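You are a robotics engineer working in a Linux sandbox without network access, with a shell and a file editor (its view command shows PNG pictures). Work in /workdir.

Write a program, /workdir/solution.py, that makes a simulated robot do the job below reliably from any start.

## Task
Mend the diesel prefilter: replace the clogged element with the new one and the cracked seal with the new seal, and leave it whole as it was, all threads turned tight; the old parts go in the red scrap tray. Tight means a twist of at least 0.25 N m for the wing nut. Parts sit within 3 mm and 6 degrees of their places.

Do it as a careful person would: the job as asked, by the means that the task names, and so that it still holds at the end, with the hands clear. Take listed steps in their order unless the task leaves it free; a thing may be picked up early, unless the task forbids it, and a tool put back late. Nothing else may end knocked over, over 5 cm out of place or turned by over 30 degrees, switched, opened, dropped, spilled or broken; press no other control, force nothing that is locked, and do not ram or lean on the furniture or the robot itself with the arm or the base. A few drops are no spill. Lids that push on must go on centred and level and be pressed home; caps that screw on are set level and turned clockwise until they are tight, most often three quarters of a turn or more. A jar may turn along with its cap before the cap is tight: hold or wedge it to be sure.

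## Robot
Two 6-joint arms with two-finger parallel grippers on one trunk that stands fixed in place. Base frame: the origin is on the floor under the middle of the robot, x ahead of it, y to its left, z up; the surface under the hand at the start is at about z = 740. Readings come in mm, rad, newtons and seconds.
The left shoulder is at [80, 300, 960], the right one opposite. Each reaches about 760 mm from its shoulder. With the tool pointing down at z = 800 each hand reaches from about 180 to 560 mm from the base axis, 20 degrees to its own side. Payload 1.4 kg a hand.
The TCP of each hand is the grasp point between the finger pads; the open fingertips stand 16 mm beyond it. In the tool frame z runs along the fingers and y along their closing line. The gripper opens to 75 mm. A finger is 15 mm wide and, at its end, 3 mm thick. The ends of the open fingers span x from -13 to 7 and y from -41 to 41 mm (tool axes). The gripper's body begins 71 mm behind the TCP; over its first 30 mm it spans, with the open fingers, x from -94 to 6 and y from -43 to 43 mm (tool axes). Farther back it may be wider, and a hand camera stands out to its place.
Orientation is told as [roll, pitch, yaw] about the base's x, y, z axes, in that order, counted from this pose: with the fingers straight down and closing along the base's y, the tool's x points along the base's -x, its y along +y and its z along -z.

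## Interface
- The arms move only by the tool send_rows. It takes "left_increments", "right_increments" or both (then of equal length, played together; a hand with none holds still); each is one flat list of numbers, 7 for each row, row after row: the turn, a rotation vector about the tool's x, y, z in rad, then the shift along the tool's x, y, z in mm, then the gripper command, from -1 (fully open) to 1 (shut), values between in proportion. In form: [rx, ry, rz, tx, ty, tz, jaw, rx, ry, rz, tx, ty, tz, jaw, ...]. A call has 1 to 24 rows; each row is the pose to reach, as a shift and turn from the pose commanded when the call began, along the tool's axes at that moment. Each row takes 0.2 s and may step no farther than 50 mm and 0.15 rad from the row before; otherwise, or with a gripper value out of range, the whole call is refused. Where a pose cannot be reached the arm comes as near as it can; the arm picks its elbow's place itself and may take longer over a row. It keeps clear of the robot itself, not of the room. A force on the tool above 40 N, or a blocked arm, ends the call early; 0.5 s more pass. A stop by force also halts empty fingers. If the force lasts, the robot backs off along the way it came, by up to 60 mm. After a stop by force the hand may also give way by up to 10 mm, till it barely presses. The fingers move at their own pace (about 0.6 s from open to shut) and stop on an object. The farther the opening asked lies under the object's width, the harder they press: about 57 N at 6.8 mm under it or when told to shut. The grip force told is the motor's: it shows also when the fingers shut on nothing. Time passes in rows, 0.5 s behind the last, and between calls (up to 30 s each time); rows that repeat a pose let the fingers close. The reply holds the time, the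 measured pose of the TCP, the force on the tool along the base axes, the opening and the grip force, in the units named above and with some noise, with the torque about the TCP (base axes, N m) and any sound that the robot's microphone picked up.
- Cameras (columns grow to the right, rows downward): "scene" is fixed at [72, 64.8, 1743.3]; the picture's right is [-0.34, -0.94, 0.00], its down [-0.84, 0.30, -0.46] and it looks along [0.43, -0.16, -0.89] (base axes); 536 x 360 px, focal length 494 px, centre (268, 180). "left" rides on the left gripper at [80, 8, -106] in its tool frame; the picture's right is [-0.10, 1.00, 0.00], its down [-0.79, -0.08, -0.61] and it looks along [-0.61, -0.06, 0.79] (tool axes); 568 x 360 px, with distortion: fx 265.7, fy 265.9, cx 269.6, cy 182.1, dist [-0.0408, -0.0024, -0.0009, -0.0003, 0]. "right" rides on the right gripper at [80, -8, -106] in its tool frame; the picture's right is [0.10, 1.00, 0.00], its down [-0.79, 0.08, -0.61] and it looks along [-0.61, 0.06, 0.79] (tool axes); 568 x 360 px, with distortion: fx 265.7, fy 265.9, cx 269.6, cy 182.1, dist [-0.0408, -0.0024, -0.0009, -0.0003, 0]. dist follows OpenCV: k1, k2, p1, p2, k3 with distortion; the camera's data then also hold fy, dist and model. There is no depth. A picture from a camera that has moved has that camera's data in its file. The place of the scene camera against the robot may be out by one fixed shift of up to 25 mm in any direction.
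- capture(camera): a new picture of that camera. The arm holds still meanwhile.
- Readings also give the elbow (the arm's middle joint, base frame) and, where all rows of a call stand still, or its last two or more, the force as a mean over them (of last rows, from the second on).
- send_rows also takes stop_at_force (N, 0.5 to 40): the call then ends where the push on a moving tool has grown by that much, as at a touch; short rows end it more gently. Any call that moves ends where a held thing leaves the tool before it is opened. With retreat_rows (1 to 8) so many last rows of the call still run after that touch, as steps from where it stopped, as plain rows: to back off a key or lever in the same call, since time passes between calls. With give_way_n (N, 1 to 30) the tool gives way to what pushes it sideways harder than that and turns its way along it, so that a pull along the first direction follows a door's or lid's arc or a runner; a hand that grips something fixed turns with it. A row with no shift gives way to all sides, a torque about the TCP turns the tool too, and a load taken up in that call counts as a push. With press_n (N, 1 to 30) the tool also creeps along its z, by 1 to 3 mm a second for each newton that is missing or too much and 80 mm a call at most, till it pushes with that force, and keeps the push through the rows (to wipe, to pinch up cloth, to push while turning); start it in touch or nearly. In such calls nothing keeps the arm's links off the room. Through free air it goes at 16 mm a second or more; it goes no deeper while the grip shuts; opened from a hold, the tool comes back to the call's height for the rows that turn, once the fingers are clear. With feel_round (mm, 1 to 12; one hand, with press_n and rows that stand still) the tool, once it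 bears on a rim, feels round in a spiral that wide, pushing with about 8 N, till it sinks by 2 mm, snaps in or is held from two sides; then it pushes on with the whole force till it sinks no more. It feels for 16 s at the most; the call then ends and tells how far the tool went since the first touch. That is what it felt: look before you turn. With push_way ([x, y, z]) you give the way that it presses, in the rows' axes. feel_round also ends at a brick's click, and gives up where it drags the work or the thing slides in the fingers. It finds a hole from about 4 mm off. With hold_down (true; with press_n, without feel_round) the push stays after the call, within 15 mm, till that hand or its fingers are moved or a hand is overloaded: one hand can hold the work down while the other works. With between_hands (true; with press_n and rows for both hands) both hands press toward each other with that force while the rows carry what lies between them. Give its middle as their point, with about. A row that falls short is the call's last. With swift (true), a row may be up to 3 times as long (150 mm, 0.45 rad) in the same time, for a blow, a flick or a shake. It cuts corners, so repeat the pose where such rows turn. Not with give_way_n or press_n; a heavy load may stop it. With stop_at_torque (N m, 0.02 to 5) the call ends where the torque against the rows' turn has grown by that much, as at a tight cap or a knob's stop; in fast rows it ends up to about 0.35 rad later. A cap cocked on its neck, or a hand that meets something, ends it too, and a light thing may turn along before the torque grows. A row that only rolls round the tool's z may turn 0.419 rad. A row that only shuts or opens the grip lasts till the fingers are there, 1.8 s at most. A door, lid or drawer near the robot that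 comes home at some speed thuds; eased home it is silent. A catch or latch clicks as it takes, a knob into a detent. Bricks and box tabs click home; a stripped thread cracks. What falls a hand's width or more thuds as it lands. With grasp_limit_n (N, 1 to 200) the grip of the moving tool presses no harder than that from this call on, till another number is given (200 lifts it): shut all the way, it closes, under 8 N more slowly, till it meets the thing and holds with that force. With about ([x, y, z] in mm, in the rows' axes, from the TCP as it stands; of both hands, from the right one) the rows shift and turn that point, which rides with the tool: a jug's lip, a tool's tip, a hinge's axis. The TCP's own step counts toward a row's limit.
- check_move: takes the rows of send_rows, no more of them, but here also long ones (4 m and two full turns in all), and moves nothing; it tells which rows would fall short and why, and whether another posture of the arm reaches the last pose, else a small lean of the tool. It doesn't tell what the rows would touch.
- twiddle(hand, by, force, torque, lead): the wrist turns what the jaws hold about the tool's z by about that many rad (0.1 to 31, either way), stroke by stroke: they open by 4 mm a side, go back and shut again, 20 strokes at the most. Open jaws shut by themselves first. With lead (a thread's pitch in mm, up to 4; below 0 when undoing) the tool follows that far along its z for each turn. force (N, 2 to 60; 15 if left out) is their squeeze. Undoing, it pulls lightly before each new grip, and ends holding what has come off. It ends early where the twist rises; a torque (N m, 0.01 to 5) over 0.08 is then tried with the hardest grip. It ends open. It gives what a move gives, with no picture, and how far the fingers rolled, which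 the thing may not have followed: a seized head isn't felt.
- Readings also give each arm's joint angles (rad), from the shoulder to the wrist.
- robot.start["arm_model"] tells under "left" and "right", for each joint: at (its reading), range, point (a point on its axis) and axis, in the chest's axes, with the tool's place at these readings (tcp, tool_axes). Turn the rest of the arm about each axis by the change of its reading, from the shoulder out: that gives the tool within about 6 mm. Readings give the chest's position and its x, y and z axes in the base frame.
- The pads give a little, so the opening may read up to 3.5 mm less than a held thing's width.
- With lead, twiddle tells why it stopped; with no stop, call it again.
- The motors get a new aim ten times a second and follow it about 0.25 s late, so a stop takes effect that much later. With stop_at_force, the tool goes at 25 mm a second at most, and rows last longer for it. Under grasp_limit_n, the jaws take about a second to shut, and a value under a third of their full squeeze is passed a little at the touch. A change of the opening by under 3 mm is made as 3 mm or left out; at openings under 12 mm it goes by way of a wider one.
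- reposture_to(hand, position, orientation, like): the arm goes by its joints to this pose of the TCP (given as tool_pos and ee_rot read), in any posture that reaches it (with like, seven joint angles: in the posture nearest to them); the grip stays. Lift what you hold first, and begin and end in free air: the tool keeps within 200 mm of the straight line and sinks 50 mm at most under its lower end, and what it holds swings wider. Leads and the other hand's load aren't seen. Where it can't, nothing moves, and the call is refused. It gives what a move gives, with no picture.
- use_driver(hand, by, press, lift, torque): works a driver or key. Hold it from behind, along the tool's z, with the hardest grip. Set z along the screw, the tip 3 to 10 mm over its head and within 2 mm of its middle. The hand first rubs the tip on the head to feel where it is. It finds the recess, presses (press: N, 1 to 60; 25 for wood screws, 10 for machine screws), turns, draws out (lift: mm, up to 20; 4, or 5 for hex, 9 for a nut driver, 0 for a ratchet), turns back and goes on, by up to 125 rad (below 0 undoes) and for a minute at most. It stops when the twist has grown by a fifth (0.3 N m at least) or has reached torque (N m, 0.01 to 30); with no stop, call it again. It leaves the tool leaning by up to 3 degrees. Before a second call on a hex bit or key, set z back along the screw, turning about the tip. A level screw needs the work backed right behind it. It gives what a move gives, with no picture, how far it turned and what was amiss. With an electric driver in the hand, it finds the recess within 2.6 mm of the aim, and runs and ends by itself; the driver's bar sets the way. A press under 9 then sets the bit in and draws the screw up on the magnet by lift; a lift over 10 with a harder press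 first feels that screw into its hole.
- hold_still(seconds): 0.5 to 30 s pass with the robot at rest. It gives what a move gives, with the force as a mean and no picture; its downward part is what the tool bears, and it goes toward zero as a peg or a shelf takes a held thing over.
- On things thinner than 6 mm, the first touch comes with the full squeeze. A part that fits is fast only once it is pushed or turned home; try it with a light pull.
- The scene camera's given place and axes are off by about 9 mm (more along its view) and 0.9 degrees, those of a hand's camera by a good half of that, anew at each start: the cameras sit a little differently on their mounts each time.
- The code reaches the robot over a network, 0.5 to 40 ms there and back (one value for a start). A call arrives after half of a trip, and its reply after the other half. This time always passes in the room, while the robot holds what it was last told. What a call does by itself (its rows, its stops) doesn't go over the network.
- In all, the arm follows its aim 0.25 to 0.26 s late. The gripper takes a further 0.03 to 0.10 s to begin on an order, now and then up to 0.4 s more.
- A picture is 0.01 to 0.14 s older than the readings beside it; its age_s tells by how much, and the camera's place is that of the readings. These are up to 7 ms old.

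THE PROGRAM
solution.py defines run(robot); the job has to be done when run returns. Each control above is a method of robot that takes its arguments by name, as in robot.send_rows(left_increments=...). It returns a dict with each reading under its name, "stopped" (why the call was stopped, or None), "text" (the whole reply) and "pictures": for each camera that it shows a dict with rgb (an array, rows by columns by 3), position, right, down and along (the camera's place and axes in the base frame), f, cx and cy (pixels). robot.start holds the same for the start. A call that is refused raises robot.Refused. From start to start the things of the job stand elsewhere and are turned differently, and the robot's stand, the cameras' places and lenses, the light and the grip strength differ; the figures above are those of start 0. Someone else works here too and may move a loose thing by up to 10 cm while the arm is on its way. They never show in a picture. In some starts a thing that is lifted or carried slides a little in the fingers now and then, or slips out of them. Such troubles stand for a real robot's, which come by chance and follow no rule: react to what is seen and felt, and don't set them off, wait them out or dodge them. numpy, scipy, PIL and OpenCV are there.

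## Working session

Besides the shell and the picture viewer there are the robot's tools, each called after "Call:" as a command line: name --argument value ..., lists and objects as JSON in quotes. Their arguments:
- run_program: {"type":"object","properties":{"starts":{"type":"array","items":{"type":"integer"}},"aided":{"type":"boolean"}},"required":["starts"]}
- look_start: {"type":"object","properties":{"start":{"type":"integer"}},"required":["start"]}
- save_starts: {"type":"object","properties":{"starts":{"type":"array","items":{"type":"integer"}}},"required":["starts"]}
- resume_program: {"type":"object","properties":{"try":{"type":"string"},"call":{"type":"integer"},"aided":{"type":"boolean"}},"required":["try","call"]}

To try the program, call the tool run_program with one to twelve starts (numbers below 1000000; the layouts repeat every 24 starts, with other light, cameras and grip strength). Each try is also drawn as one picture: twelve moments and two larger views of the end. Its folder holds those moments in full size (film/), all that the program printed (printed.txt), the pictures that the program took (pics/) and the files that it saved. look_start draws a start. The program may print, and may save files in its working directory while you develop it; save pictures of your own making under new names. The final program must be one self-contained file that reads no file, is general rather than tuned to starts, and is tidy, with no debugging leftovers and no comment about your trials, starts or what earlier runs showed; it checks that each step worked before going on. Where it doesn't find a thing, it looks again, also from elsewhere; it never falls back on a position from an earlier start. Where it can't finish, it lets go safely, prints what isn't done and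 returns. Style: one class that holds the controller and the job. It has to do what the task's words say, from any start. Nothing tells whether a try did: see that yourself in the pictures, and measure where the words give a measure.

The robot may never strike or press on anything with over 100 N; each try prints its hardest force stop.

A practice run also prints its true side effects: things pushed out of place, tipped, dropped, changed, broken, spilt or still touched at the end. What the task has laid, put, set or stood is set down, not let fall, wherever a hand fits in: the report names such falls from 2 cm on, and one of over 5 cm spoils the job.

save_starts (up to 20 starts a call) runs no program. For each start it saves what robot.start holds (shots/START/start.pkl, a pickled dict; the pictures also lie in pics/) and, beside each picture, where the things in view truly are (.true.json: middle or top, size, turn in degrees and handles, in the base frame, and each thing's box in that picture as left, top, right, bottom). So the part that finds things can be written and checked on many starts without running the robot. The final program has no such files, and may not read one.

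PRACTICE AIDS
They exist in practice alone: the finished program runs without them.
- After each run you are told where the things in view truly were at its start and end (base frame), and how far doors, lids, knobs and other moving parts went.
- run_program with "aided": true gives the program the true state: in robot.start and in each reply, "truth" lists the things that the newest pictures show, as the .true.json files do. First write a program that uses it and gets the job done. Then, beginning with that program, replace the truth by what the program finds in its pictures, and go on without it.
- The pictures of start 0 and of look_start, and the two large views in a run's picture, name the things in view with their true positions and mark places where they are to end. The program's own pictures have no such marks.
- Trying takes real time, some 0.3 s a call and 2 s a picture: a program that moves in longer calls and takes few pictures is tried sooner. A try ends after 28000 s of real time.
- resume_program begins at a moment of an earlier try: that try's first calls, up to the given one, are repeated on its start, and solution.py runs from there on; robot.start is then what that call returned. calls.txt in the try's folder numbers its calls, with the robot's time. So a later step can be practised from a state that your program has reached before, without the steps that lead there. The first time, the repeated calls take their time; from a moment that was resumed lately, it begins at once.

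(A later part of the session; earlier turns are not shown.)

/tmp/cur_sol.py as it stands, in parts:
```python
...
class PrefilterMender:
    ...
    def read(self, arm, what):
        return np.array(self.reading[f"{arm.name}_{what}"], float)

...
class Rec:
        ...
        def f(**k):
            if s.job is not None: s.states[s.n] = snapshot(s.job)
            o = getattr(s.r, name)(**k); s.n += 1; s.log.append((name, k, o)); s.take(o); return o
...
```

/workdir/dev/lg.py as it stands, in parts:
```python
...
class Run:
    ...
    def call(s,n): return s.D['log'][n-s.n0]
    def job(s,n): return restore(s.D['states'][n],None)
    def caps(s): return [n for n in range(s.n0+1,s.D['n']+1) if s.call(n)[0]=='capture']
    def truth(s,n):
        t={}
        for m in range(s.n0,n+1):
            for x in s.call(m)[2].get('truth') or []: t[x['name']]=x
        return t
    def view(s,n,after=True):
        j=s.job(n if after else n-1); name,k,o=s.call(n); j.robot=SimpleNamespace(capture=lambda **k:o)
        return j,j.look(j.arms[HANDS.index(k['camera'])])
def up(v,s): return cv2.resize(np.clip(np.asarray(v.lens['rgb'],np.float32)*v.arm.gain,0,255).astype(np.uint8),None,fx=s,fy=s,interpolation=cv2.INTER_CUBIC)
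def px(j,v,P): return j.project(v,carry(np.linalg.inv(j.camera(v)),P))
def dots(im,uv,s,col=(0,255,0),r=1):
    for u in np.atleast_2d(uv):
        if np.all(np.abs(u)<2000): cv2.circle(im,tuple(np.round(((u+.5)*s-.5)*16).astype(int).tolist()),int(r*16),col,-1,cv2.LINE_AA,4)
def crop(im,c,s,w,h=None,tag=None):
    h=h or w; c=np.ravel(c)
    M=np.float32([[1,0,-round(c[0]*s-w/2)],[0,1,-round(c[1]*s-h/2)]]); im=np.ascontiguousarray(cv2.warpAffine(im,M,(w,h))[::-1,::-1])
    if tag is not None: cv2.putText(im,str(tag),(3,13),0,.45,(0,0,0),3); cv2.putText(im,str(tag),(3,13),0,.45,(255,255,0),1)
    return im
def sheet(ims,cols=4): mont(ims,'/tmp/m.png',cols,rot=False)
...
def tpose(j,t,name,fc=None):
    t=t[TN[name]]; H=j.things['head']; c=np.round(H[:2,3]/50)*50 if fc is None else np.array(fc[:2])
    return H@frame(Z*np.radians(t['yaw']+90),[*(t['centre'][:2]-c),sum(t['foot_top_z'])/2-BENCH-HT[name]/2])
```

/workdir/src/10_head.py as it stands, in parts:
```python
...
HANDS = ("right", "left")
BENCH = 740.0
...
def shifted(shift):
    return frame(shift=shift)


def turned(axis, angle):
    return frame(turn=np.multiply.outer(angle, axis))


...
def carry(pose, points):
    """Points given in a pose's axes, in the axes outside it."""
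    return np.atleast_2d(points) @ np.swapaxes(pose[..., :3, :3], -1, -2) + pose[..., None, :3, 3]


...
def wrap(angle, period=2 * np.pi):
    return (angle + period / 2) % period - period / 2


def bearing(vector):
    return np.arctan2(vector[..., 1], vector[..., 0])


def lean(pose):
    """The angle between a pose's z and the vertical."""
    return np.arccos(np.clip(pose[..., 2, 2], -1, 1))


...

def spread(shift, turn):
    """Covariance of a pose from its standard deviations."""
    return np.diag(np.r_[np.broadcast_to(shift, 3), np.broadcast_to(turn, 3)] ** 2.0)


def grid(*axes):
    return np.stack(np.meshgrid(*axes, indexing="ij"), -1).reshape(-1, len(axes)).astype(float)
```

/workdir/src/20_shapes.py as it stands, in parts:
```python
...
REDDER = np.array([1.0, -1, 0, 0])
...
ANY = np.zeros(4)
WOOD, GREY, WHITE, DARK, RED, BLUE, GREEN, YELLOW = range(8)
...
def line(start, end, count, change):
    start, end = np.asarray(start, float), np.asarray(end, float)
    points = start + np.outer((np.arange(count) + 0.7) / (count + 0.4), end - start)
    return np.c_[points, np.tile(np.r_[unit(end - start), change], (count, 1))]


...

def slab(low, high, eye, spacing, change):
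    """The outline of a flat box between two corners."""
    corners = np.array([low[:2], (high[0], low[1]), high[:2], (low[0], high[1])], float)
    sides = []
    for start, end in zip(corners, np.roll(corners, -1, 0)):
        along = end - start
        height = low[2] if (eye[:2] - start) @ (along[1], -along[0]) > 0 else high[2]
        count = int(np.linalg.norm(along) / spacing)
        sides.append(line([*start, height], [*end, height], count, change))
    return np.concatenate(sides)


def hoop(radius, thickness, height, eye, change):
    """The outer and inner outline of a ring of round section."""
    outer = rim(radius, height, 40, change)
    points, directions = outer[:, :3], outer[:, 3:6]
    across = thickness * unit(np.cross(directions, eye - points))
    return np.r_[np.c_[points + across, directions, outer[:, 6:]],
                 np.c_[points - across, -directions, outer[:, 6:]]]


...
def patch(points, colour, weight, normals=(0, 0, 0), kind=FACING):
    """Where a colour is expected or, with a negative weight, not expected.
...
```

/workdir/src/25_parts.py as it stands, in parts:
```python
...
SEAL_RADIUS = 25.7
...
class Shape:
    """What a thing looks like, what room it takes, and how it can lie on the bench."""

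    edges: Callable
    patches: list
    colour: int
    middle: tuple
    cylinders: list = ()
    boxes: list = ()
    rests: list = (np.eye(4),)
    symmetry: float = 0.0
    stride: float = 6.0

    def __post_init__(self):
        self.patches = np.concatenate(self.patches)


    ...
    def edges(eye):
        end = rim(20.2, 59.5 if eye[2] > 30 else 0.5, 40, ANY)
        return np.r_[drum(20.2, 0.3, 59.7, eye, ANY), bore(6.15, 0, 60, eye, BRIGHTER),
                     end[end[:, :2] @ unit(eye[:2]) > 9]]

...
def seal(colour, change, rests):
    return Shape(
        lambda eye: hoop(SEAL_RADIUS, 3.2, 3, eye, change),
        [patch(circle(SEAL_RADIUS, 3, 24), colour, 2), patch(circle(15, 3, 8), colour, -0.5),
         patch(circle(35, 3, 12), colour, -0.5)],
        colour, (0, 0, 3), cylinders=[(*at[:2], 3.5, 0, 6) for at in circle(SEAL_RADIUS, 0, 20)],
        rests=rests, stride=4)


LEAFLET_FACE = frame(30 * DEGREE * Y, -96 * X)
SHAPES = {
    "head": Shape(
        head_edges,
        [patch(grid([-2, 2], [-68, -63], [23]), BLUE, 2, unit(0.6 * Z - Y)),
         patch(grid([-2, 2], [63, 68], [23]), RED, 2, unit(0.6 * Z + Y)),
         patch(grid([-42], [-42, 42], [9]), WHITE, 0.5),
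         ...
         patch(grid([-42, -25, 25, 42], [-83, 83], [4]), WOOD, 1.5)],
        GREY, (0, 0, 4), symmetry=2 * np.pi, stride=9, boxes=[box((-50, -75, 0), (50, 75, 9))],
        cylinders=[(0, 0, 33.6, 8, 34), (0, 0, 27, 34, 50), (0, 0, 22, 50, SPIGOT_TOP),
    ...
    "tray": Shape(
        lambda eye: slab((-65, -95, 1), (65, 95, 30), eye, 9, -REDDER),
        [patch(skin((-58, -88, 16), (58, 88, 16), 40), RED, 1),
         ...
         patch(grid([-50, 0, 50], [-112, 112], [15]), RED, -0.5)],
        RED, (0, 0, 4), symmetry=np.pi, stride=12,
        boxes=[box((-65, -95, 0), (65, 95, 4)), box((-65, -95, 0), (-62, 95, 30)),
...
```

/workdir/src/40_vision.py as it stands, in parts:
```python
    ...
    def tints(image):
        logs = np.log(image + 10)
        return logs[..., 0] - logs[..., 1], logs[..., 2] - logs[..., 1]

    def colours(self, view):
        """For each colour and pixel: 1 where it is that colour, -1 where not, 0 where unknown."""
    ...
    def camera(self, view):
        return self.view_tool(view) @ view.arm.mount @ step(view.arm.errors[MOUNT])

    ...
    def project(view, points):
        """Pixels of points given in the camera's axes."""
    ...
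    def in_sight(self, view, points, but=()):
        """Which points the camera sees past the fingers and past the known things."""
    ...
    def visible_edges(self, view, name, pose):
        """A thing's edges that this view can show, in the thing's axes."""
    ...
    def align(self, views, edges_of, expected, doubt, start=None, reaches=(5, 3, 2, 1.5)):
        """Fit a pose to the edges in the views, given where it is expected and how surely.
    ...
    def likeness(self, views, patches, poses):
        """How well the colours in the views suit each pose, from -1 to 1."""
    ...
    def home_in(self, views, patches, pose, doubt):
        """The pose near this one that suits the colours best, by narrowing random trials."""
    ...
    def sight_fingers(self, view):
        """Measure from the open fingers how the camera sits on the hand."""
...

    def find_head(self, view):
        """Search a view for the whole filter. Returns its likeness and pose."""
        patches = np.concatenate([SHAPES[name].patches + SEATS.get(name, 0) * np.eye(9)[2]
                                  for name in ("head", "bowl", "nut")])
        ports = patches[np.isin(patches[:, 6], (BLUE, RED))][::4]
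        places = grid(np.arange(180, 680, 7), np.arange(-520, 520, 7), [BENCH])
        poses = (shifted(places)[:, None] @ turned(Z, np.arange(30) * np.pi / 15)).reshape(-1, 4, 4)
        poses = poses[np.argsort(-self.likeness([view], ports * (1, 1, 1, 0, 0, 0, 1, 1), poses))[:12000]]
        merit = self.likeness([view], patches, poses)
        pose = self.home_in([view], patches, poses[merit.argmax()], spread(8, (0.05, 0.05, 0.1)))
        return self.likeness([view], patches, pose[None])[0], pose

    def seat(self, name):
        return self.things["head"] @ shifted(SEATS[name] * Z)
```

```bash
cd /workdir && for e in e8 e14 e15 e16 e17; do echo "#### $e"; cat dev/$e.py; done; ls runs | tail -30; cat runs/037_start107/printed.txt | tail -30
```

```text
#### e8
def run(robot):
    job = begin(robot, '011_start16', 122)
    try:
        R, L = job.arms; HP = job.things['head']; H = HP[:3, 3]; h = H[:2]; az = .5
        job.take_over(R, job.reading)
        go(job, R, at(job, [300, -150, 220], az, .3), at(job, [*h, 200], az, .3)); job.jaws(R, OPEN, 1); job.sight_head(job.look(R))
        job.glide(R, at(job, [*h, 144], az, .3), 10); show(job, R, 'at collar'); job.jaws(R, 0, grasp_limit_n=20); show(job, R, 'shut'); job.look(R); job.look(L)
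        for z in (195,): job.glide(R, at(job, [*h, z], az, .3), 10); show(job, R, 'collar up'); job.look(R); job.look(L); tr(job, 'element collar')
        go(job, R, at(job, [300, -115, 215], az, .3)); job.glide(R, at(job, [300, -115, 40], az, .3), 35); job.look(R); job.glide(R, at(job, [300, -115, 17], az, .3), 6); show(job, R, 'collar down')
        job.jaws(R, 55); job.glide(R, at(job, [300, -115, 60], az, .3)); job.jaws(R, OPEN); views(job, R, [300, -115, 25], az, 'collar', opts=((0, .1, 0, 35), (0, .4, 25, 25), (-.7, .3, 10, 40))); tr(job, 'element collar')
        go(job, R, at(job, [300, -110, 220], az, .3), at(job, [*h, 200], az, .3)); views(job, R, [*h, 161], az, 'element on', True, opts=((0, .1, 0, 35), (0, .4, 25, 25))); job.look(L)
        job.glide(R, at(job, [*h, 190], az, .3), 25); job.glide(R, at(job, [*h, 116], az, .3), 10); show(job, R, 'at element'); job.jaws(R, 0, grasp_limit_n=20); show(job, R, 'shut'); job.look(R); job.look(L)
        for z in (137, 230): job.glide(R, at(job, [*h, z], az, .3), 10); show(job, R, 'element up'); job.look(R); job.look(L); tr(job, 'clogged element')
        go(job, R, at(job, [470, -240, 230], 0, .3)); job.glide(R, at(job, [470, -240, 70], 0, .3), 35); job.glide(R, at(job, [470, -240, 49], 0, .3), 6); show(job, R, 'element down')
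        job.jaws(R, OPEN); job.glide(R, at(job, [470, -240, 110], 0, .3)); views(job, R, [470, -240, 60], 0, 'old element', opts=((0, .1, 0, 35), (0, .6, 45, 25))); tr(job, 'clogged element')
        hd = az + 1.3; t = -.25
        go(job, R, at(job, [420, -220, 220], az, .3), at(job, [*h, 200], hd, t)); job.jaws(R, OPEN, 1); print(job.sight_head(job.look(R)))
        job.glide(R, at(job, [*h, 105], hd, t), 15, rest=1); show(job, R); print(job.sight_head(job.look(R))); job.look(L)
        job.glide(R, at(job, [*h, 62], hd, t), 10, stop_at_force=15); show(job, R, 'at seal'); job.settle(R, at(job, [*h, 62], hd, t), 1); show(job, R, 'at seal'); job.look(R); job.look(L)
        job.jaws(R, 0, grasp_limit_n=3); show(job, R, 'shut 3'); job.look(R)
        job.jaws(R, 0, grasp_limit_n=20); show(job, R, 'shut 20'); job.look(R); job.look(L)
        for z in (68, 74, 80, 86, 92, 98, 130, 190): job.glide(R, at(job, [*h, z], hd, t), 10, rest=2); show(job, R, 'seal up'); job.look(R); job.look(L); tr(job, 'cracked seal')
    finally: job.robot.save()
#### e14
def run(robot):
    job = begin(robot, '032_start16', 328)
    try:
        R, L = job.arms; HP = job.things['head']; H = HP[:3, 3]; h = H[:2]; az = .5
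        for n, c, z in [('new element', [345, -493], 770), ('element collar', [303, -130], 749), ('filter bowl', [258, -210], 786), ('wing nut', [298, -58], 752)]: job.robot.truth.setdefault(n, dict(centre=c + [z], foot_top_z=[z, z]))
        def over(name, hd, t, z):
            go(job, R, at(job, [*h, z], hd, t)); job.jaws(R, R.width, 1); job.sight_head(job.look(R)); job.look(L); show(job, R, 'over'); tr(job, name)
            d = tpos(job, name)[:2] - job.tool(R)[:2, 3]; job.settle(R, at(job, [*(h - d), z], hd, t), .7); return h - d
        def mount(name, zg, hd0, hd, t, seat, force=20):
            p = tpos(job, name)
            go(job, R, shifted(Z * (BENCH + 215 - job.tool(R)[2, 3])) @ job.tool(R), at(job, [*p[:2], 220], hd0, t)); job.glide(R, at(job, [*p[:2], zg + 60], hd0, t), 30, rest=1); job.look(R); p = tpos(job, name)
            job.glide(R, at(job, [*p[:2], zg], hd0, t), 12); job.jaws(R, 0, grasp_limit_n=force); show(job, R, 'got ' + name); job.look(R); tr(job, name)
            job.glide(R, at(job, [*p[:2], zg + 175], hd0, t), 35); job.look(R)
            g = over(name, hd, t, zg + 170)
            if name == 'wing nut': return
            for z in (zg + 163, zg + seat + 24, zg + seat - 6):
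                if z <= zg + 163: job.glide(R, at(job, [*g, z], hd, t), 8, rest=2); job.settle(R, at(job, [*g, z], hd, t), .7) if z > zg + seat else 0; show(job, R, 'down'); job.look(R); tr(job, name)
            job.glide(R, job.tool(R)); job.jaws(R, OPEN); job.glide(R, at(job, [*h, 200], hd, t)); job.look(R); tr(job, name)
        go(job, R, at(job, [*h, 205], az, .2))
        mount('element collar', 26, .35, az, .4, 123)
        mount('filter bowl', 80, az, az, .2, 56)
        mount('wing nut', 23, np.radians(52 - 1.4), az, .2, 56, 30)
    finally: job.robot.save()
#### e15
def run(robot):
    job = begin(robot, '033_start16', 400)
    try:
        R, L = job.arms; HP = job.things['head']; H = HP[:3, 3]; h = H[:2]; az = .5
        T = job.tool(R)
        for z in (184, 178, 172, 166): job.glide(R, shifted(Z * (BENCH + z - T[2, 3])) @ T, 6); show(job, R, 'down'); job.look(R); tr(job, 'wing nut')
        sweep(job, R, -1.57, stop_at_torque=.15); show(job, R, 'first'); job.look(R); tr(job, 'wing nut')
        def rows(hds, z): return job.solve(R, HP @ tool_pose([0, 0, z], np.array(hds), .2))[0]
        job.glide(R, job.tool(R)); hd = az - 1.57
        for i in range(14):
            z = 176 - .625 * i
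            job.send(R, rows(np.r_[[hd] * 2, np.linspace(hd, hd + np.pi, 10)[1:], [hd + np.pi] * 3], z), [56] * 12 + [41] * 2, swift=True)
            s = job.send(R, rows(np.linspace(hd + np.pi, hd, 24)[1:], z), stop_at_torque=.15); show(job, R, 'stroke'); job.look(R); tr(job, 'wing nut')
            if s: break
        for k in range(8): sweep(job, R, -.08); job.jaws(R, R.width); show(job, R, 'more'); job.look(R); tr(job, 'wing nut')
    finally: job.robot.save()
#### e16
def run(robot):
    job = begin(robot, '034_start16', 447)
    try:
        R, L = job.arms; HP = job.things['head']; H = HP[:3, 3]; h = H[:2]; az = .5
        def y(): job.look(R); return job.robot.truth['wing nut']['yaw']
        def probe(by, n, tag):
            for k in range(n):
                sweep(job, R, by); l = job.reading; print(job.robot.n, tag, 'cmd %.1f hd %.1f' % tuple(np.degrees(wrap(bearing(T[:3, 1]) - np.pi / 2)) for T in (job.goal_tool(R), job.tool(R))), 'nut', y(), 'T', l['right_wrist_torque'], 'F', l['right_force'], l['right_opening'], l['right_finger_force'], l['stopped'] or '', 'heard' in l['text'])
                if l['right_finger_force'] < 5: break
        job.jaws(R, 58)
        for tq in (.35, .5, .7):
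            hd = np.radians(y() - 1.4 - 90)
            job.glide(R, at(job, [*h, 169], hd, .2)); job.settle(R, at(job, [*h, 169], hd, .2) @ shifted(3 * X), .7); job.look(R); job.jaws(R, 0, grasp_limit_n=200); show(job, R, 'tips'); print(y())
            T = job.goal_tool(R); P = HP @ turned(Z, -np.linspace(0, .6, 25)[1:]) @ np.linalg.inv(HP) @ T
            job.send(R, job.solve(R, P)[0], stop_at_torque=tq); show(job, R, 'tight'); print(y()); job.jaws(R, 58); print(y())
        hd = np.radians(y() - 1.4 - 90); job.settle(R, at(job, [*h, 169], hd + .05, .2) @ shifted(3 * X), .7); job.jaws(R, 0)
        probe(-.05, 20, 'tips')
    finally: job.robot.save()
#### e17
def run(robot):
    job = begin(robot)
    try:
        setup(job)
        H = job.things['head'][:3, 3]
        for n, z in (('new seal', 15), ('new element', 60), ('red scrap tray', 60)):
            p = tpos(job, n); arm = min(job.arms, key=lambda a: np.hypot(*(p - a.shoulder)[:2])); az = bearing(p - arm.shoulder)
            if np.hypot(*(p - H)[:2]) < 150: z = 180
            for back in range(0, 200, 20):
                T = shifted([*p[:2], BENCH]) @ turned(Z, az) @ tool_pose([-back, 0, 230], 0, .15)
                if job.solve(arm, T)[1] > .1: break
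            go(job, arm, T); job.jaws(arm, OPEN, 1); job.look(arm)
            if z < 100 and back < 30: job.glide(arm, shifted((z + 60 - 230) * Z) @ T, 15, rest=1); job.look(arm); job.glide(arm, T, 40)
            go(job, arm, tool_pose([270, arm.side * 440, 1000], arm.side * .3, 0.2))
    finally: job.robot.save()
027_start16
028_start16
029_start16
030_start16
031_start16
032_start16
033_start16
034_start16
035_start16
036_start16
037_start100
037_start101
037_start102
037_start103
037_start104
037_start105
037_start106
037_start107
037_start96
037_start97
037_start98
037_start99
038_start108
038_start109
038_start110
038_start111
038_start113
038_start115
038_start117
038_start118
right fingers 1 [ 0.12 -0.25 -3.99] head 0.75 [ 534.07 -132.49  737.25] times 0.2 0.4
left fingers 1 [ 2.48  1.61 -3.15] head 0.13 [600.29  41.23 738.95] times 0.3 0.4
True
False
2.1 left 0 FAILED
left 0 FAILED
left 1.0 FAILED
2.7 
```

View /workdir/start0/pics/000_scene.png

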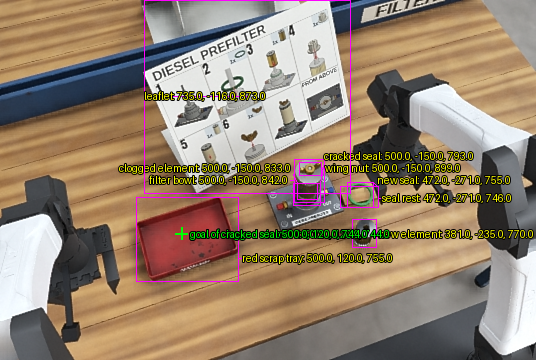

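```bash
cd /workdir && cat > /tmp/a.py <<'E'
import sys; sys.path.insert(0,'/workdir/dev')
from lg import *
import os
for d in sorted(glob.glob('/workdir/runs/03[78]_*')):
    r=Run(os.path.basename(d)+'/..'[:0]); last={}; out=[]
    for n in range(r.n0,r.D['n']+1):
        o=r.call(n)[2]
        for x in o.get('truth') or []:
            c=np.array(x['centre'][:2]) if 'centre' in x else None
            if c is None: continue
            if x['name'] in last and np.linalg.norm(c-last[x['name']])>4: out.append((n,x['name'],last[x['name']],c,o['clock']))
            last[x['name']]=c
    print(os.path.basename(d),r.caps(),out)
print(sorted(last))
E
python3 /tmp/a.py 2>&1 | cut -c1-330
```

```text
037_start100 [4, 8, 13, 16, 19, 22, 25, 28, 31, 35, 38, 41, 44, 47, 50, 53, 58, 60, 65, 69, 71] []
037_start101 [4, 8, 13, 16, 19, 22, 25, 28, 31, 35, 38, 41, 44, 47, 50, 53, 58, 60, 65, 69, 71] []
037_start102 [4, 8, 13, 16, 19, 22, 25, 28, 31, 35, 38, 41, 44, 47, 50, 53, 58, 60, 65, 67, 72, 74] []
037_start103 [4, 8, 13, 16, 19, 22, 25, 28, 31, 35, 38, 41, 44, 47, 50, 53, 58, 60, 65, 69, 71] []
037_start104 [4, 8, 13, 16, 19, 22, 25, 28, 31, 35, 38, 41, 44, 47, 50, 53, 58, 60, 65, 69, 71] []
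037_start105 [4, 8, 13, 16, 19, 22, 25, 28, 31, 35, 38, 41, 44, 47, 50, 53, 58, 60, 65, 69, 71] []
037_start106 [4, 8, 13, 16, 19, 22, 25, 28, 31, 35, 38, 41, 44, 47, 50, 53, 58, 60, 65, 69, 71] []
037_start107 [4, 8, 13, 16, 19, 22, 25, 28, 31, 35, 38, 41, 44, 47, 50, 53, 58, 60, 65, 67, 72, 74] []
037_start96 [4, 8, 13, 16, 19, 22, 25, 28, 31, 35, 38, 41, 44, 47, 50, 53, 58, 62, 66] []
037_start97 [4, 8, 13, 16, 19, 22, 25, 28, 31, 35, 38, 41, 44, 47, 50, 53, 58, 60, 65, 69, 71] []
037_start98 [4, 8, 13, 16, 19, 22, 25, 28, 31, 36, 39, 42, 45, 48, 51, 54, 58, 60, 65, 69, 71] []
037_start99 [4, 8, 13, 16, 19, 22, 25, 28, 31, 35, 38, 41, 44, 47, 50, 53, 58, 60, 65, 69, 71] []
038_start108 [4, 8, 13, 16, 19, 22, 25, 28, 31, 35, 38, 41, 44, 47, 50, 53, 58, 60, 65, 69, 71] []
038_start109 [4, 8, 13, 16, 19, 22, 25, 28, 31, 36, 39, 42, 45, 48, 51, 54, 58, 60, 65, 67, 72, 74] []
038_start110 [4, 8, 13, 16, 19, 22, 25, 28, 31, 36, 39, 42, 45, 48, 51, 54, 58, 60, 65, 69, 71] []
038_start111 [4, 8, 13, 16, 19, 22, 25, 28, 31, 35, 38, 41, 44, 47, 50, 53, 57, 59, 64, 68, 70] []
038_start113 [4, 8, 13, 16, 19, 22, 25, 28, 31, 36, 39, 42, 45, 48, 51, 54, 58, 60, 65, 67, 72, 74] []
038_start115 [4, 8, 13, 16, 19, 22, 25, 28, 31, 35, 38, 41, 44, 47, 50, 53, 58, 60, 65, 69, 71] []
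038_start117 [4, 8, 13, 16, 19, 22, 25, 28, 31, 35, 38, 41, 44, 47, 50, 53, 58, 60, 65, 69, 71] []
038_start118 [4, 8, 13, 16, 19, 22, 25, 28, 31, 36, 39, 42, 45, 48, 51, 54, 58, 60, 65, 69, 71] []
['clogged element', 'cracked seal', 'element collar', 'filter bowl', 'leaflet', 'new element', 'new seal', 'red scrap tray', 'seal rest', 'wing nut']
```

```bash
cd /workdir && python3 - <<'E'
import re
p='src/40_vision.py'; s=open(p).read()
s=s.replace("logs = np.log(image + 10)","logs = np.log(image[..., :3] + 10)")
a=s.index("    def find_head(self, view):"); b=s.index("    def seat(self, name):")
s=s[:a]+s[b:]
open(p,'w').write(s)
E
cat > src/45_find.py <<'E'
    # ------------------------------------------------------------ finding

    def recognise(self, view, name, pose, doubt, start=None):
        """Fit a thing that is expected near a pose, first by its colours and then by its edges."""
        patches = SHAPES[name].patches
        if start is None:
            start = self.home_in([view], patches, pose, doubt)
        fit = self.align([view], lambda view, pose: self.visible_edges(view, name, pose),
                         pose, doubt, start)
        fit.likeness = self.likeness([view], patches, fit.pose[None])[0]
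        return fit

    def search(self, view, name, count=4):
        """Fits of a thing at the places on the bench where the view has its colours."""
        shape, to_camera = SHAPES[name], np.linalg.inv(self.camera(view))
        unlike = np.uint8(self.colours(view)[shape.colour] < 0.2)
        away = cv2.distanceTransform(unlike, cv2.DIST_L2, 3)
        places = grid(np.arange(150, 800, shape.stride), np.arange(-620, 620, shape.stride), [BENCH])
        if "leaflet" in self.things and name != "leaflet":
            x, y, _ = carry(np.linalg.inv(self.things["leaflet"] @ LEAFLET_FACE), places).T
            places = places[(x < -10) | (np.abs(y) > 220 + x)]
        fits = []
        for rest in shape.rests:
            middle = carry(rest, shape.middle)[0]
            points = carry(to_camera, places + middle * Z)
            pixels = (self.project(view, points) + 1.5).astype(int)
            inside = ((pixels > 0) & (pixels < np.array(away.shape[::-1]) - 1)).all(1)
            near = away[tuple(pixels[inside].T[::-1])] * points[inside, 2] / view.lens["f"] < shape.hollow
            period = shape.symmetry if lean(rest) < 0.1 else 2 * np.pi
            yaws = np.arange(0, period + 1e-9, shape.yaw_stride)
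            poses = (shifted(places[inside][near])[:, None] @ turned(Z, yaws)
                     @ shifted(middle * (-1, -1, 0)) @ rest).reshape(-1, 4, 4)
            merit = self.likeness([view], shape.patches, poses)
            for _ in range(count):
                if not len(merit) or merit.max() < 0.15:
                    break
                pose = poses[merit.argmax()]
                merit[np.linalg.norm(poses[:, :3, 3] - pose[:3, 3], axis=1) < 5 * shape.stride] = -1
                doubt = spread((6, 6, 2), (0.015, 0.015, 0.2 * bool(period) + 0.001), pose)
                if not view.arm.sightings:
                    doubt = spread(8, (0.05, 0.05, 0.1))
                fits.append(self.recognise(view, name, pose, doubt))
        return sorted(fits, key=lambda fit: -fit.likeness - fit.share)

E
python3 - <<'E'
p='/workdir/src/10_head.py'; s=open(p).read()
s=s.replace('''def spread(shift, turn):
    """Covariance of a pose from its standard deviations."""
    return np.diag(np.r_[np.broadcast_to(shift, 3), np.broadcast_to(turn, 3)] ** 2.0)
''','''def spread(shift, turn, pose=np.eye(4)):
    """Covariance of a pose, in its own axes, from standard deviations in the axes outside it."""
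    sizes = np.r_[np.broadcast_to(shift, 3), np.broadcast_to(turn, 3)]
    root = sizes[:, None] * np.kron(np.eye(2), pose[:3, :3])
    return root.T @ root
''')
open(p,'w').write(s)
p='/workdir/src/25_parts.py'; s=open(p).read()
s=s.replace("    stride: float = 6.0\n","    stride: float = 6.0\n    yaw_stride: float = 0.25\n    hollow: float = 8.0\n")
s=s.replace("rests=rests, stride=4)","rests=rests, stride=4, hollow=26)")
s=s.replace("GREY, (0, 0, 4), symmetry=2 * np.pi, stride=9,","GREY, (0, 0, 4), symmetry=2 * np.pi, stride=9, hollow=15,")
open(p,'w').write(s)
E
cat > dev/v2.py <<'E'
# search for the head in the uncalibrated survey views
import sys; sys.path.insert(0,'/workdir/dev')
from lg import *
import os
for d in sorted(glob.glob('/workdir/runs/03[78]_*')):
    r=Run(os.path.basename(d)); c=r.truth(r.D['n'])['filter bowl']['centre']; line=f'{d[-7:]} {c[0]:.0f},{c[1]:.0f}'
    for n in (4,8):
        j,v=r.view(n,False); j.things={}; j.sight_fingers(v); t=time.time(); F=j.search(v,'head')
        line+=f' | {time.time()-t:.1f}s'+''.join(f' [{f.likeness:.2f} {f.share:.2f} {f.count} d{np.linalg.norm(f.pose[:2,3]-c[:2]):.0f} y{np.degrees(bearing(f.pose[:3,0])):.0f}]' for f in F[:2])
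    print(line)
E
python3 dev/v2.py
```

```text
tart100 400,-100 | 0.4s [0.55 0.76 143 d1 y-4] [0.17 0.29 52 d218 y-11] | 0.4s [0.53 0.92 159 d23 y1] [0.26 0.30 42 d275 y-9]
tart101 450,-150 | 0.4s [0.69 0.85 159 d15 y-1] [0.11 0.23 30 d339 y-1] | 0.4s [0.54 0.83 114 d11 y-1] [0.17 0.29 31 d324 y-1]
tart102 400,-150 | 0.3s [0.55 0.89 168 d32 y1] [0.25 0.27 36 d341 y1] | 0.4s [0.52 0.89 151 d17 y1] [0.12 0.56 53 d363 y89]
tart103 450,-150 | 0.4s [0.65 0.95 178 d18 y-1] [0.31 0.38 52 d327 y2] | 0.4s [0.45 0.90 140 d7 y-0] [0.35 0.38 55 d324 y-92]
tart104 450,-50 | 0.4s [0.65 0.92 168 d3 y-1] [0.26 0.36 45 d259 y-8] | 0.4s [0.50 0.92 154 d18 y4] [0.19 0.28 43 d270 y-11]
tart105 450,-50 | 0.4s [0.64 0.87 158 d9 y-1] [0.18 0.34 55 d198 y74] | 0.4s [0.51 0.95 159 d15 y2] [0.14 0.37 55 d178 y-17]
tart106 350,-150 | 0.4s [0.42 0.76 103 d17 y5] [0.18 0.46 87 d280 y87] | 0.5s [0.51 0.88 160 d20 y-0] [0.17 0.38 56 d282 y174]
tart107 500,-150 | 0.5s [0.65 0.93 172 d21 y-4] [0.26 0.33 39 d326 y-14] | 0.5s [0.39 0.92 153 d22 y3] [0.25 0.32 43 d200 y-7]
start96 500,-150 | 0.5s [0.66 0.90 167 d21 y-2] [0.26 0.35 46 d290 y7] | 0.5s [0.37 0.96 129 d17 y3] [0.32 0.97 123 d8 y0]
start97 400,-50 | 0.4s [0.58 0.87 160 d17 y-1] [0.21 0.37 54 d221 y-0] | 0.4s [0.40 0.76 133 d19 y4] [0.23 0.23 14 d220 y91]
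start98 450,50 | 0.4s [0.61 0.88 147 d10 y1] [0.18 0.29 36 d156 y81] | 0.4s [0.40 0.85 154 d2 y0] [0.16 0.28 42 d165 y-14]
start99 400,-100 | 0.4s [0.62 0.89 167 d18 y2] [0.14 0.23 22 d450 y-173] | 0.4s [0.46 0.87 148 d4 y-5] [0.14 0.37 51 d209 y99]
tart108 400,-150 | 0.4s [0.52 0.79 139 d15 y-0] [0.25 0.17 34 d48 y-47] | 0.4s [0.51 0.91 155 d8 y1] [0.16 0.39 66 d238 y4]
tart109 400,50 | 0.5s [0.63 0.90 154 d32 y0] [0.20 0.33 42 d293 y101] | 0.5s [0.49 0.88 159 d12 y3] [0.36 0.11 11 d240 y126]
tart110 450,50 | 0.4s [0.59 0.96 154 d13 y-1] [0.19 0.55 43 d314 y-107] | 0.4s [0.52 0.85 154 d24 y-1] [0.22 0.25 34 d281 y1]
tart111 400,50 | 0.5s [0.57 0.95 163 d16 y-0] [0.17 0.28 26 d183 y-100] | 0.4s [0.44 0.84 153 d10 y-2] [0.22 0.26 40 d228 y3]
tart113 450,50 | 0.5s [0.59 0.93 158 d16 y2] [0.20 0.29 36 d391 y121] | 0.4s [0.57 0.90 164 d22 y-3] [0.25 0.13 22 d80 y97]
tart115 350,-100 | 0.4s [0.58 0.92 170 d22 y2] [0.35 0.14 26 d69 y-39] | 0.3s [0.45 0.91 167 d9 y-1]
tart117 450,-50 | 0.4s [0.52 0.81 149 d26 y1] [0.21 0.36 52 d291 y-179] | 0.5s [0.57 0.98 164 d5 y2] [0.22 0.43 61 d248 y-174]
tart118 400,50 | 0.4s [0.53 0.83 145 d40 y5] [0.23 0.37 55 d238 y8] | 0.4s [0.56 0.85 159 d22 y4] [0.20 0.51 57 d259 y103]
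```

```bash
cd /workdir && cat > dev/v3.py <<'E'
# search for loose things in the survey views with calibrated arms
import sys; sys.path.insert(0,'/workdir/dev')
from lg import *
import os
names=sys.argv[1].split(','); res={n:[] for n in names}
for d in sorted(glob.glob('/workdir/runs/03[78]_*')):
    r=Run(os.path.basename(d)); T=r.truth(r.D['n']); c=T['filter bowl']['centre']; J=r.job(r.D['n'])
    for n in [4,8]+[m for m in r.caps() if m>55]:
        j,v=r.view(n); v.arm=J.arms[HANDS.index(v.arm.name)]; J.things={k:J.things[k] for k in ('head','bowl','nut')}
        J.things['leaflet']=tpose(J,T,'leaflet',c)
        for name in names:
            P=tpose(J,T,name,c); t=time.time(); F=J.search(v,name); t=time.time()-t; S=SHAPES[name]
            vis=J.in_sight(v,carry(P,S.patches[:,:3]),but=[name]).mean()
            for f in F:
                e=np.linalg.norm(carry(f.pose,S.middle)[0,:2]-carry(P,S.middle)[0,:2])
                res[name].append((int(d.split('start')[1]),n,f is F[0],e,f.pose[2,3]-P[2,3],np.degrees(wrap(bearing(f.pose[:3,0])-bearing(P[:3,0]),S.symmetry or 1e-9)),f.likeness,f.share,f.count,vis,t))
            if not F: res[name].append((int(d.split('start')[1]),n,1,999,0,0,0,0,0,vis,t))
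pickle.dump(res,open('/tmp/res.pkl','wb'))
for name in names:
    A=np.array(res[name],float); ok=A[:,3]<{'leaflet':30,'tray':20}.get(name,10); top=A[:,2]>0; vis=A[:,9]>.8
    q=lambda x:np.percentile(x,[0,10,50,90,100]) if len(x) else ''
    print('==',name,'views',top.sum(),'visible',(top&vis).sum(),'top right',(top&vis&ok).sum(),'time',q(A[top,10]))
    G=A[top&vis&ok]; print('  true: err',q(G[:,3]),'dz',q(G[:,4]),'yaw',q(G[:,5]),'\n   like',q(G[:,6]),'share',q(G[:,7]),'count',q(G[:,8]))
    B=A[~ok]; print('  worst false:'); print(B[np.argsort(-B[:,6]-B[:,7])[:4],:10]); print('  weakest true:'); print(G[np.argsort(G[:,6]+G[:,7])[:3],:10]); print('  missed',A[top&vis&~ok][:,:2].astype(int).tolist())
E
python3 dev/v3.py 'leaflet,tray,new element,new seal'
```

```text
== leaflet views 142 visible 41 top right 39 time [0.06 0.2  0.24 0.3  0.36]
  true: err [ 0.33  1.34  3.09  7.59 23.56] dz [-2.52 -0.2   1.83  4.49  5.83] yaw [-1.69 -0.82 -0.11  1.52  1.84] 
   like [0.57 0.69 0.82 0.95 0.96] share [0.71 0.74 0.83 0.95 0.98] count [41.  44.8 49.  58.  59. ]
  worst false:
[[ 98.    60.     1.    65.96  -4.14  -1.86   0.49   0.97  37.     0.54]
 [113.     8.     0.   110.88   0.3    0.32   0.51   0.86  30.     0.88]
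 [102.    72.     0.    70.76  -0.75   0.45   0.43   0.93  26.     0.52]
 [106.    65.     0.    70.83   0.98   0.4    0.57   0.78  36.     0.81]]
  weakest true:
[[108.     8.     1.     3.09  -1.07  -0.48   0.6    0.75  41.     0.88]
 [ 98.    58.     1.    23.56  -2.52  -0.45   0.57   0.79  49.     0.85]
 [117.     8.     1.     1.87   1.32  -1.46   0.68   0.72  41.     0.85]]
  missed [[105, 4], [105, 8]]
== tray views 142 visible 48 top right 44 time [0.   0.   0.19 0.22 0.24]
  true: err [ 0.17  1.02  6.93  9.09 15.65] dz [-7.49 -4.89 -2.14  0.02  0.44] yaw [-7.13 -0.5  -0.01  1.48  3.41] 
   like [0.38 0.57 0.78 0.91 0.99] share [0.11 0.51 0.7  0.93 1.  ] count [ 6.  32.3 43.5 50.7 62. ]
  worst false:
[[113.    58.     1.    20.67  -1.51   0.04   0.78   0.68  42.     0.89]
 [111.    57.     1.    21.04  -6.24  -0.01   0.54   0.78  49.     0.89]
 [111.     4.     0.    46.66   3.58  89.16   0.39   0.81  34.     0.82]
 [115.     8.     0.    42.42   1.12 -89.94   0.47   0.72  28.     0.58]]
  weakest true:
[[106.    71.     1.    15.65  -0.69  -7.13   0.68   0.11   6.     0.84]
 [ 99.    65.     1.    11.82  -2.26   3.41   0.46   0.69  34.     0.84]
 [118.    71.     1.     7.5   -3.03   3.11   0.81   0.36  20.     0.87]]
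  missed [[103, 71], [104, 71], [111, 57], [113, 58]]
== new element views 142 visible 71 top right 71 time [0.01 0.28 0.41 0.57 0.8 ]
  true: err [0.13 0.4  1.23 4.41 9.55] dz [-4.8  -1.68  0.04  1.19  2.05] yaw [-0. -0. -0.  0.  0.] 
   like [0.31 0.37 0.63 0.77 0.87] share [0.67 0.79 0.88 0.94 1.  ] count [54. 73. 84. 89. 96.]
  worst false:
[[104.    60.     1.    17.03  -4.25  -0.     0.45   0.98  50.     0.72]
 [110.    65.     0.    66.02  20.19   0.     0.41   1.     1.     0.84]
 [ 96.     8.     1.   272.61  20.32  -0.     0.41   1.     1.     0.77]
 [100.    65.     0.   263.93  20.01  -0.     0.38   1.     2.     1.  ]]
  weakest true:
[[117.     4.     1.     0.64  -0.85  -0.     0.35   0.68  54.     0.86]
 [117.    58.     1.     0.28  -0.92   0.     0.34   0.79  76.     1.  ]
 [ 99.     8.     1.     0.4    0.41   0.     0.31   0.83  80.     1.  ]]
  missed []
== new seal views 142 visible 71 top right 58 time [0.01 0.01 0.09 0.1  0.13]
  true: err [0.2  0.37 1.21 2.39 3.4 ] dz [-0.56  0.17  1.46  2.21  2.65] yaw [-0. -0. -0.  0.  0.] 
   like [0.75 0.89 0.99 1.   1.  ] share [0.79 0.86 1.   1.   1.  ] count [51.  67.  77.5 80.  80. ]
  worst false:
[[ 96.    66.     0.    12.31  -9.87   0.     0.94   0.99  73.     1.  ]
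 [102.    72.     0.    16.31  -9.78  -0.     0.92   0.99  73.     1.  ]
 [118.     8.     1.    11.63 -10.14   0.     0.91   1.    76.     1.  ]
 [ 98.    65.     0.    12.88 -10.14   0.     0.89   1.    74.     1.  ]]
  weakest true:
[[118.    60.     1.     1.21   1.34   0.     0.79   0.85  51.     0.84]
 [102.     8.     1.     0.49   0.28   0.     0.75   1.    74.     1.  ]
 [117.    60.     1.     1.46   1.37   0.     0.97   0.79  56.     0.95]]
  missed [[100, 8], [101, 8], [104, 8], [105, 8], [106, 8], [106, 69], [107, 72], [98, 8], [99, 8], [111, 8], [113, 8], [115, 8], [118, 8]]
```

```bash
cd /workdir && cat > /tmp/a.py <<'E'
import sys; sys.path.insert(0,'/workdir/dev')
from lg import *
ims=[]
for run,n in [('037_start107',72),('038_start113',58),('037_start100',8),('037_start103',69)]:
    r=Run(run); T=r.truth(r.D['n']); c=T['filter bowl']['centre']; J=r.job(r.D['n']); j,v=r.view(n); v.arm=J.arms[HANDS.index(v.arm.name)]
    P=tpose(J,T,'tray',c); print(T['red scrap tray']['size'],T['red scrap tray']['yaw'])
    cc=carry(P,[0,0,15]); d=np.linalg.norm(cc-J.camera(v)[:3,3]); s=d/266*560/260; im=up(v,s)
    for z,col in ((0,(0,255,0)),(30,(0,255,255))):
        C=np.array([(-65,-95,z),(65,-95,z),(65,95,z),(-65,95,z),(-65,-95,z)]); dots(im,px(J,v,carry(P,np.concatenate([np.linspace(a,b,14) for a,b in zip(C,C[1:])]))),s,col,1.3)
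    ims.append(crop(im,px(J,v,cc),s,560,460))
sheet(ims,2)
E
python3 /tmp/a.py
```

```text
[190.0, 130.0, 30.0] -90.0
[190.0, 130.0, 30.0] -90.0
[190.0, 130.0, 30.0] -90.0
[190.0, 130.0, 30.0] -90.0
```

View /tmp/m.png

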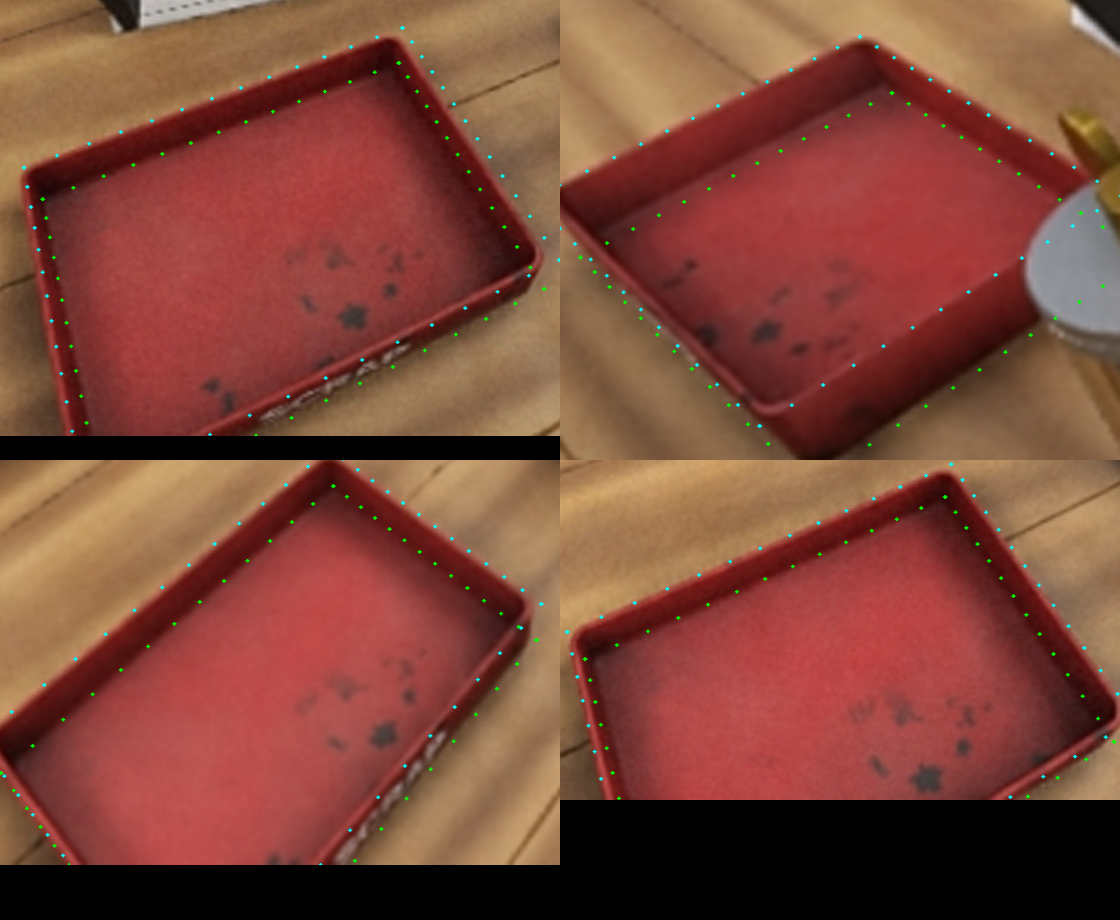

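```bash
cd /workdir && python3 - <<'E'
p='/workdir/src/20_shapes.py'; s=open(p).read()
a=s.index("def slab("); b=s.index("def hoop(")
s=s[:a]+'''def slab(low, high, eye, spacing, change, taper=0.0):
    """The outline of a flat box between two corners, its foot set in by the taper."""
    corners = np.array([low[:2], (high[0], low[1]), high[:2], (low[0], high[1])], float)
    sides = []
    for start, end in zip(corners, np.roll(corners, -1, 0)):
        side = line([*start, high[2]], [*end, high[2]], int(np.hypot(*(end - start)) / spacing), change)
        outward = np.cross(side[0, 3:6], Z)
        down = (low[2] - high[2]) * Z - taper * outward
        if (eye - side[0, :3]) @ np.cross(down, side[0, 3:6]) > 0:
            side[:, :3] += down
        sides.append(side)
    return np.concatenate(sides)


'''+s[b:]
open(p,'w').write(s)
p='/workdir/src/25_parts.py'; s=open(p).read()
a=s.index('''        lambda eye: slab((-65, -95, 1)'''); b=s.index("        RED, (0, 0, 4), symmetry=np.pi")
s=s[:a]+'''        lambda eye: slab((-63.5, -93.3, 0), (63.5, 93.3, 30), eye, 9, -REDDER, taper=4),
        [patch(TRAY_RIM[:, :3] - 6 * TRAY_OUTWARD - 6 * Z, RED, 2),
         patch(TRAY_RIM[:, :3] + 6 * TRAY_OUTWARD, RED, -1.5, -TRAY_OUTWARD),
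         patch(TRAY_RIM[:, :3] + 6 * TRAY_OUTWARD - 30 * Z, RED, -1.5, TRAY_OUTWARD)],
'''+s[b:]
s=s.replace('''SHAPES = {
''','''TRAY_RIM = slab((-63.5, -93.3, 30), (63.5, 93.3, 30), Z, 30, ANY)
TRAY_OUTWARD = np.cross(TRAY_RIM[:, 3:6], Z)
SHAPES = {
''').replace("symmetry=np.pi, stride=12,","symmetry=np.pi, stride=9, yaw_stride=0.15,")
s=s.replace("hoop(SEAL_RADIUS, 3.2, 3, eye, change)","hoop(SEAL_RADIUS + 0.2, 3.05, 3, eye, change)")
open(p,'w').write(s)
E
python3 dev/v3.py 'tray,new seal,rest'
```

```text
== tray views 142 visible 34 top right 34 time [0.01 0.02 0.25 0.28 0.32]
  true: err [ 0.16  1.04  3.25  5.94 10.82] dz [-2.58 -1.23  1.45  4.77  5.74] yaw [-1.19 -0.79  0.02  0.67  1.22] 
   like [0.78 0.81 0.9  0.95 0.98] share [0.63 0.73 0.87 0.97 1.  ] count [40.  45.  52.  57.7 62. ]
  worst false:
[[109.    58.     0.    27.52  -7.87  -0.66   0.78   0.87  59.     1.  ]
 [115.    65.     0.    41.67   0.08 -89.99   0.45   0.88  23.     0.38]
 [109.    65.     0.    42.27   1.4  -89.45   0.43   0.81  29.     0.57]
 [111.     4.     0.    43.13   2.96  89.21   0.35   0.86  36.     0.68]]
  weakest true:
[[102.    58.     1.     3.28   0.     1.22   0.8    0.73  40.     0.83]
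 [101.     8.     1.     3.64   0.22  -0.97   0.91   0.63  43.     1.  ]
 [ 99.    58.     1.     5.75  -2.53   0.14   0.92   0.68  44.     0.92]]
  missed []
== new seal views 142 visible 71 top right 52 time [0.01 0.01 0.09 0.11 0.12]
  true: err [0.18 0.66 1.52 2.76 4.23] dz [-4.43 -0.15  0.71  1.6   1.92] yaw [-0. -0.  0.  0.  0.] 
   like [0.42 0.96 0.99 1.   1.  ] share [0.78 0.92 1.   1.   1.  ] count [44.  57.  71.5 80.  80. ]
  worst false:
[[ 96.    66.     1.    12.85 -10.2    0.     0.93   1.    58.     1.  ]
 [102.    72.     0.    16.71 -10.08  -0.     0.92   1.    58.     1.  ]
 [118.     8.     1.    12.07 -10.61  -0.     0.9    1.    65.     1.  ]
 [ 98.    65.     1.    13.44 -10.63  -0.     0.89   1.    52.     1.  ]]
  weakest true:
[[ 99.     8.     1.     2.9    0.06  -0.     0.42   0.78  45.     1.  ]
 [118.    60.     1.     1.43   0.97  -0.     0.79   0.9   44.     0.84]
 [109.    60.     1.     2.39   1.6    0.     0.9    0.93  57.     0.91]]
  missed [[100, 8], [101, 8], [102, 8], [103, 8], [104, 8], [105, 8], [106, 8], [106, 69], [107, 72], [96, 66], [98, 8], [98, 65], [109, 8], [110, 8], [111, 8], [113, 8], [115, 8], [117, 8], [118, 8]]
== rest views 142 visible 70 top right 0 time [0.12 0.14 0.19 0.25 0.32]
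  true: err  dz  yaw  
   like  share  count 
  worst false:
[[102.     8.     1.   134.3    1.02  30.32   1.     0.64  46.     1.  ]
 [108.     8.     1.   321.91   0.23  33.65   1.     0.62  45.     0.33]
 [113.     8.     1.   499.76   0.26 -32.83   1.     0.61  44.     1.  ]
 [115.     8.     1.   120.83  -0.47  37.73   1.     0.6   43.     1.  ]]
  weakest true:
[]
  missed [[100, 8], [100, 58], [100, 60], [101, 8], [101, 58], [101, 60], [102, 8], [102, 58], [102, 60], [102, 72], [103, 8], [103, 58], [103, 60], [104, 8], [104, 58], [104, 60], [105, 8], [105, 58], [105, 60], [106, 8], [106, 58], [106, 60], [106, 69], [106, 71], [107, 58], [107, 60], [107, 65], [107, 67], [107, 72], [96, 4], [96, 58], [96, 62], [96, 66], [97, 58], [97, 60], [98, 4], [98, 8], [98, 58], [98, 60], [98, 65], [99, 8], [99, 58], [99, 60], [108, 58], [108, 60], [109, 8], [109, 58], [109, 60], [109, 67], [110, 4], [110, 8], [110, 60], [111, 8], [111, 57], [111, 59], [113, 4], [113, 8], [113, 58], [113, 60], [113, 65], [113, 67], [115, 8], [115, 58], [115, 60], [117, 8], [117, 58], [118, 4], [118, 8], [118, 58], [118, 60]]
```

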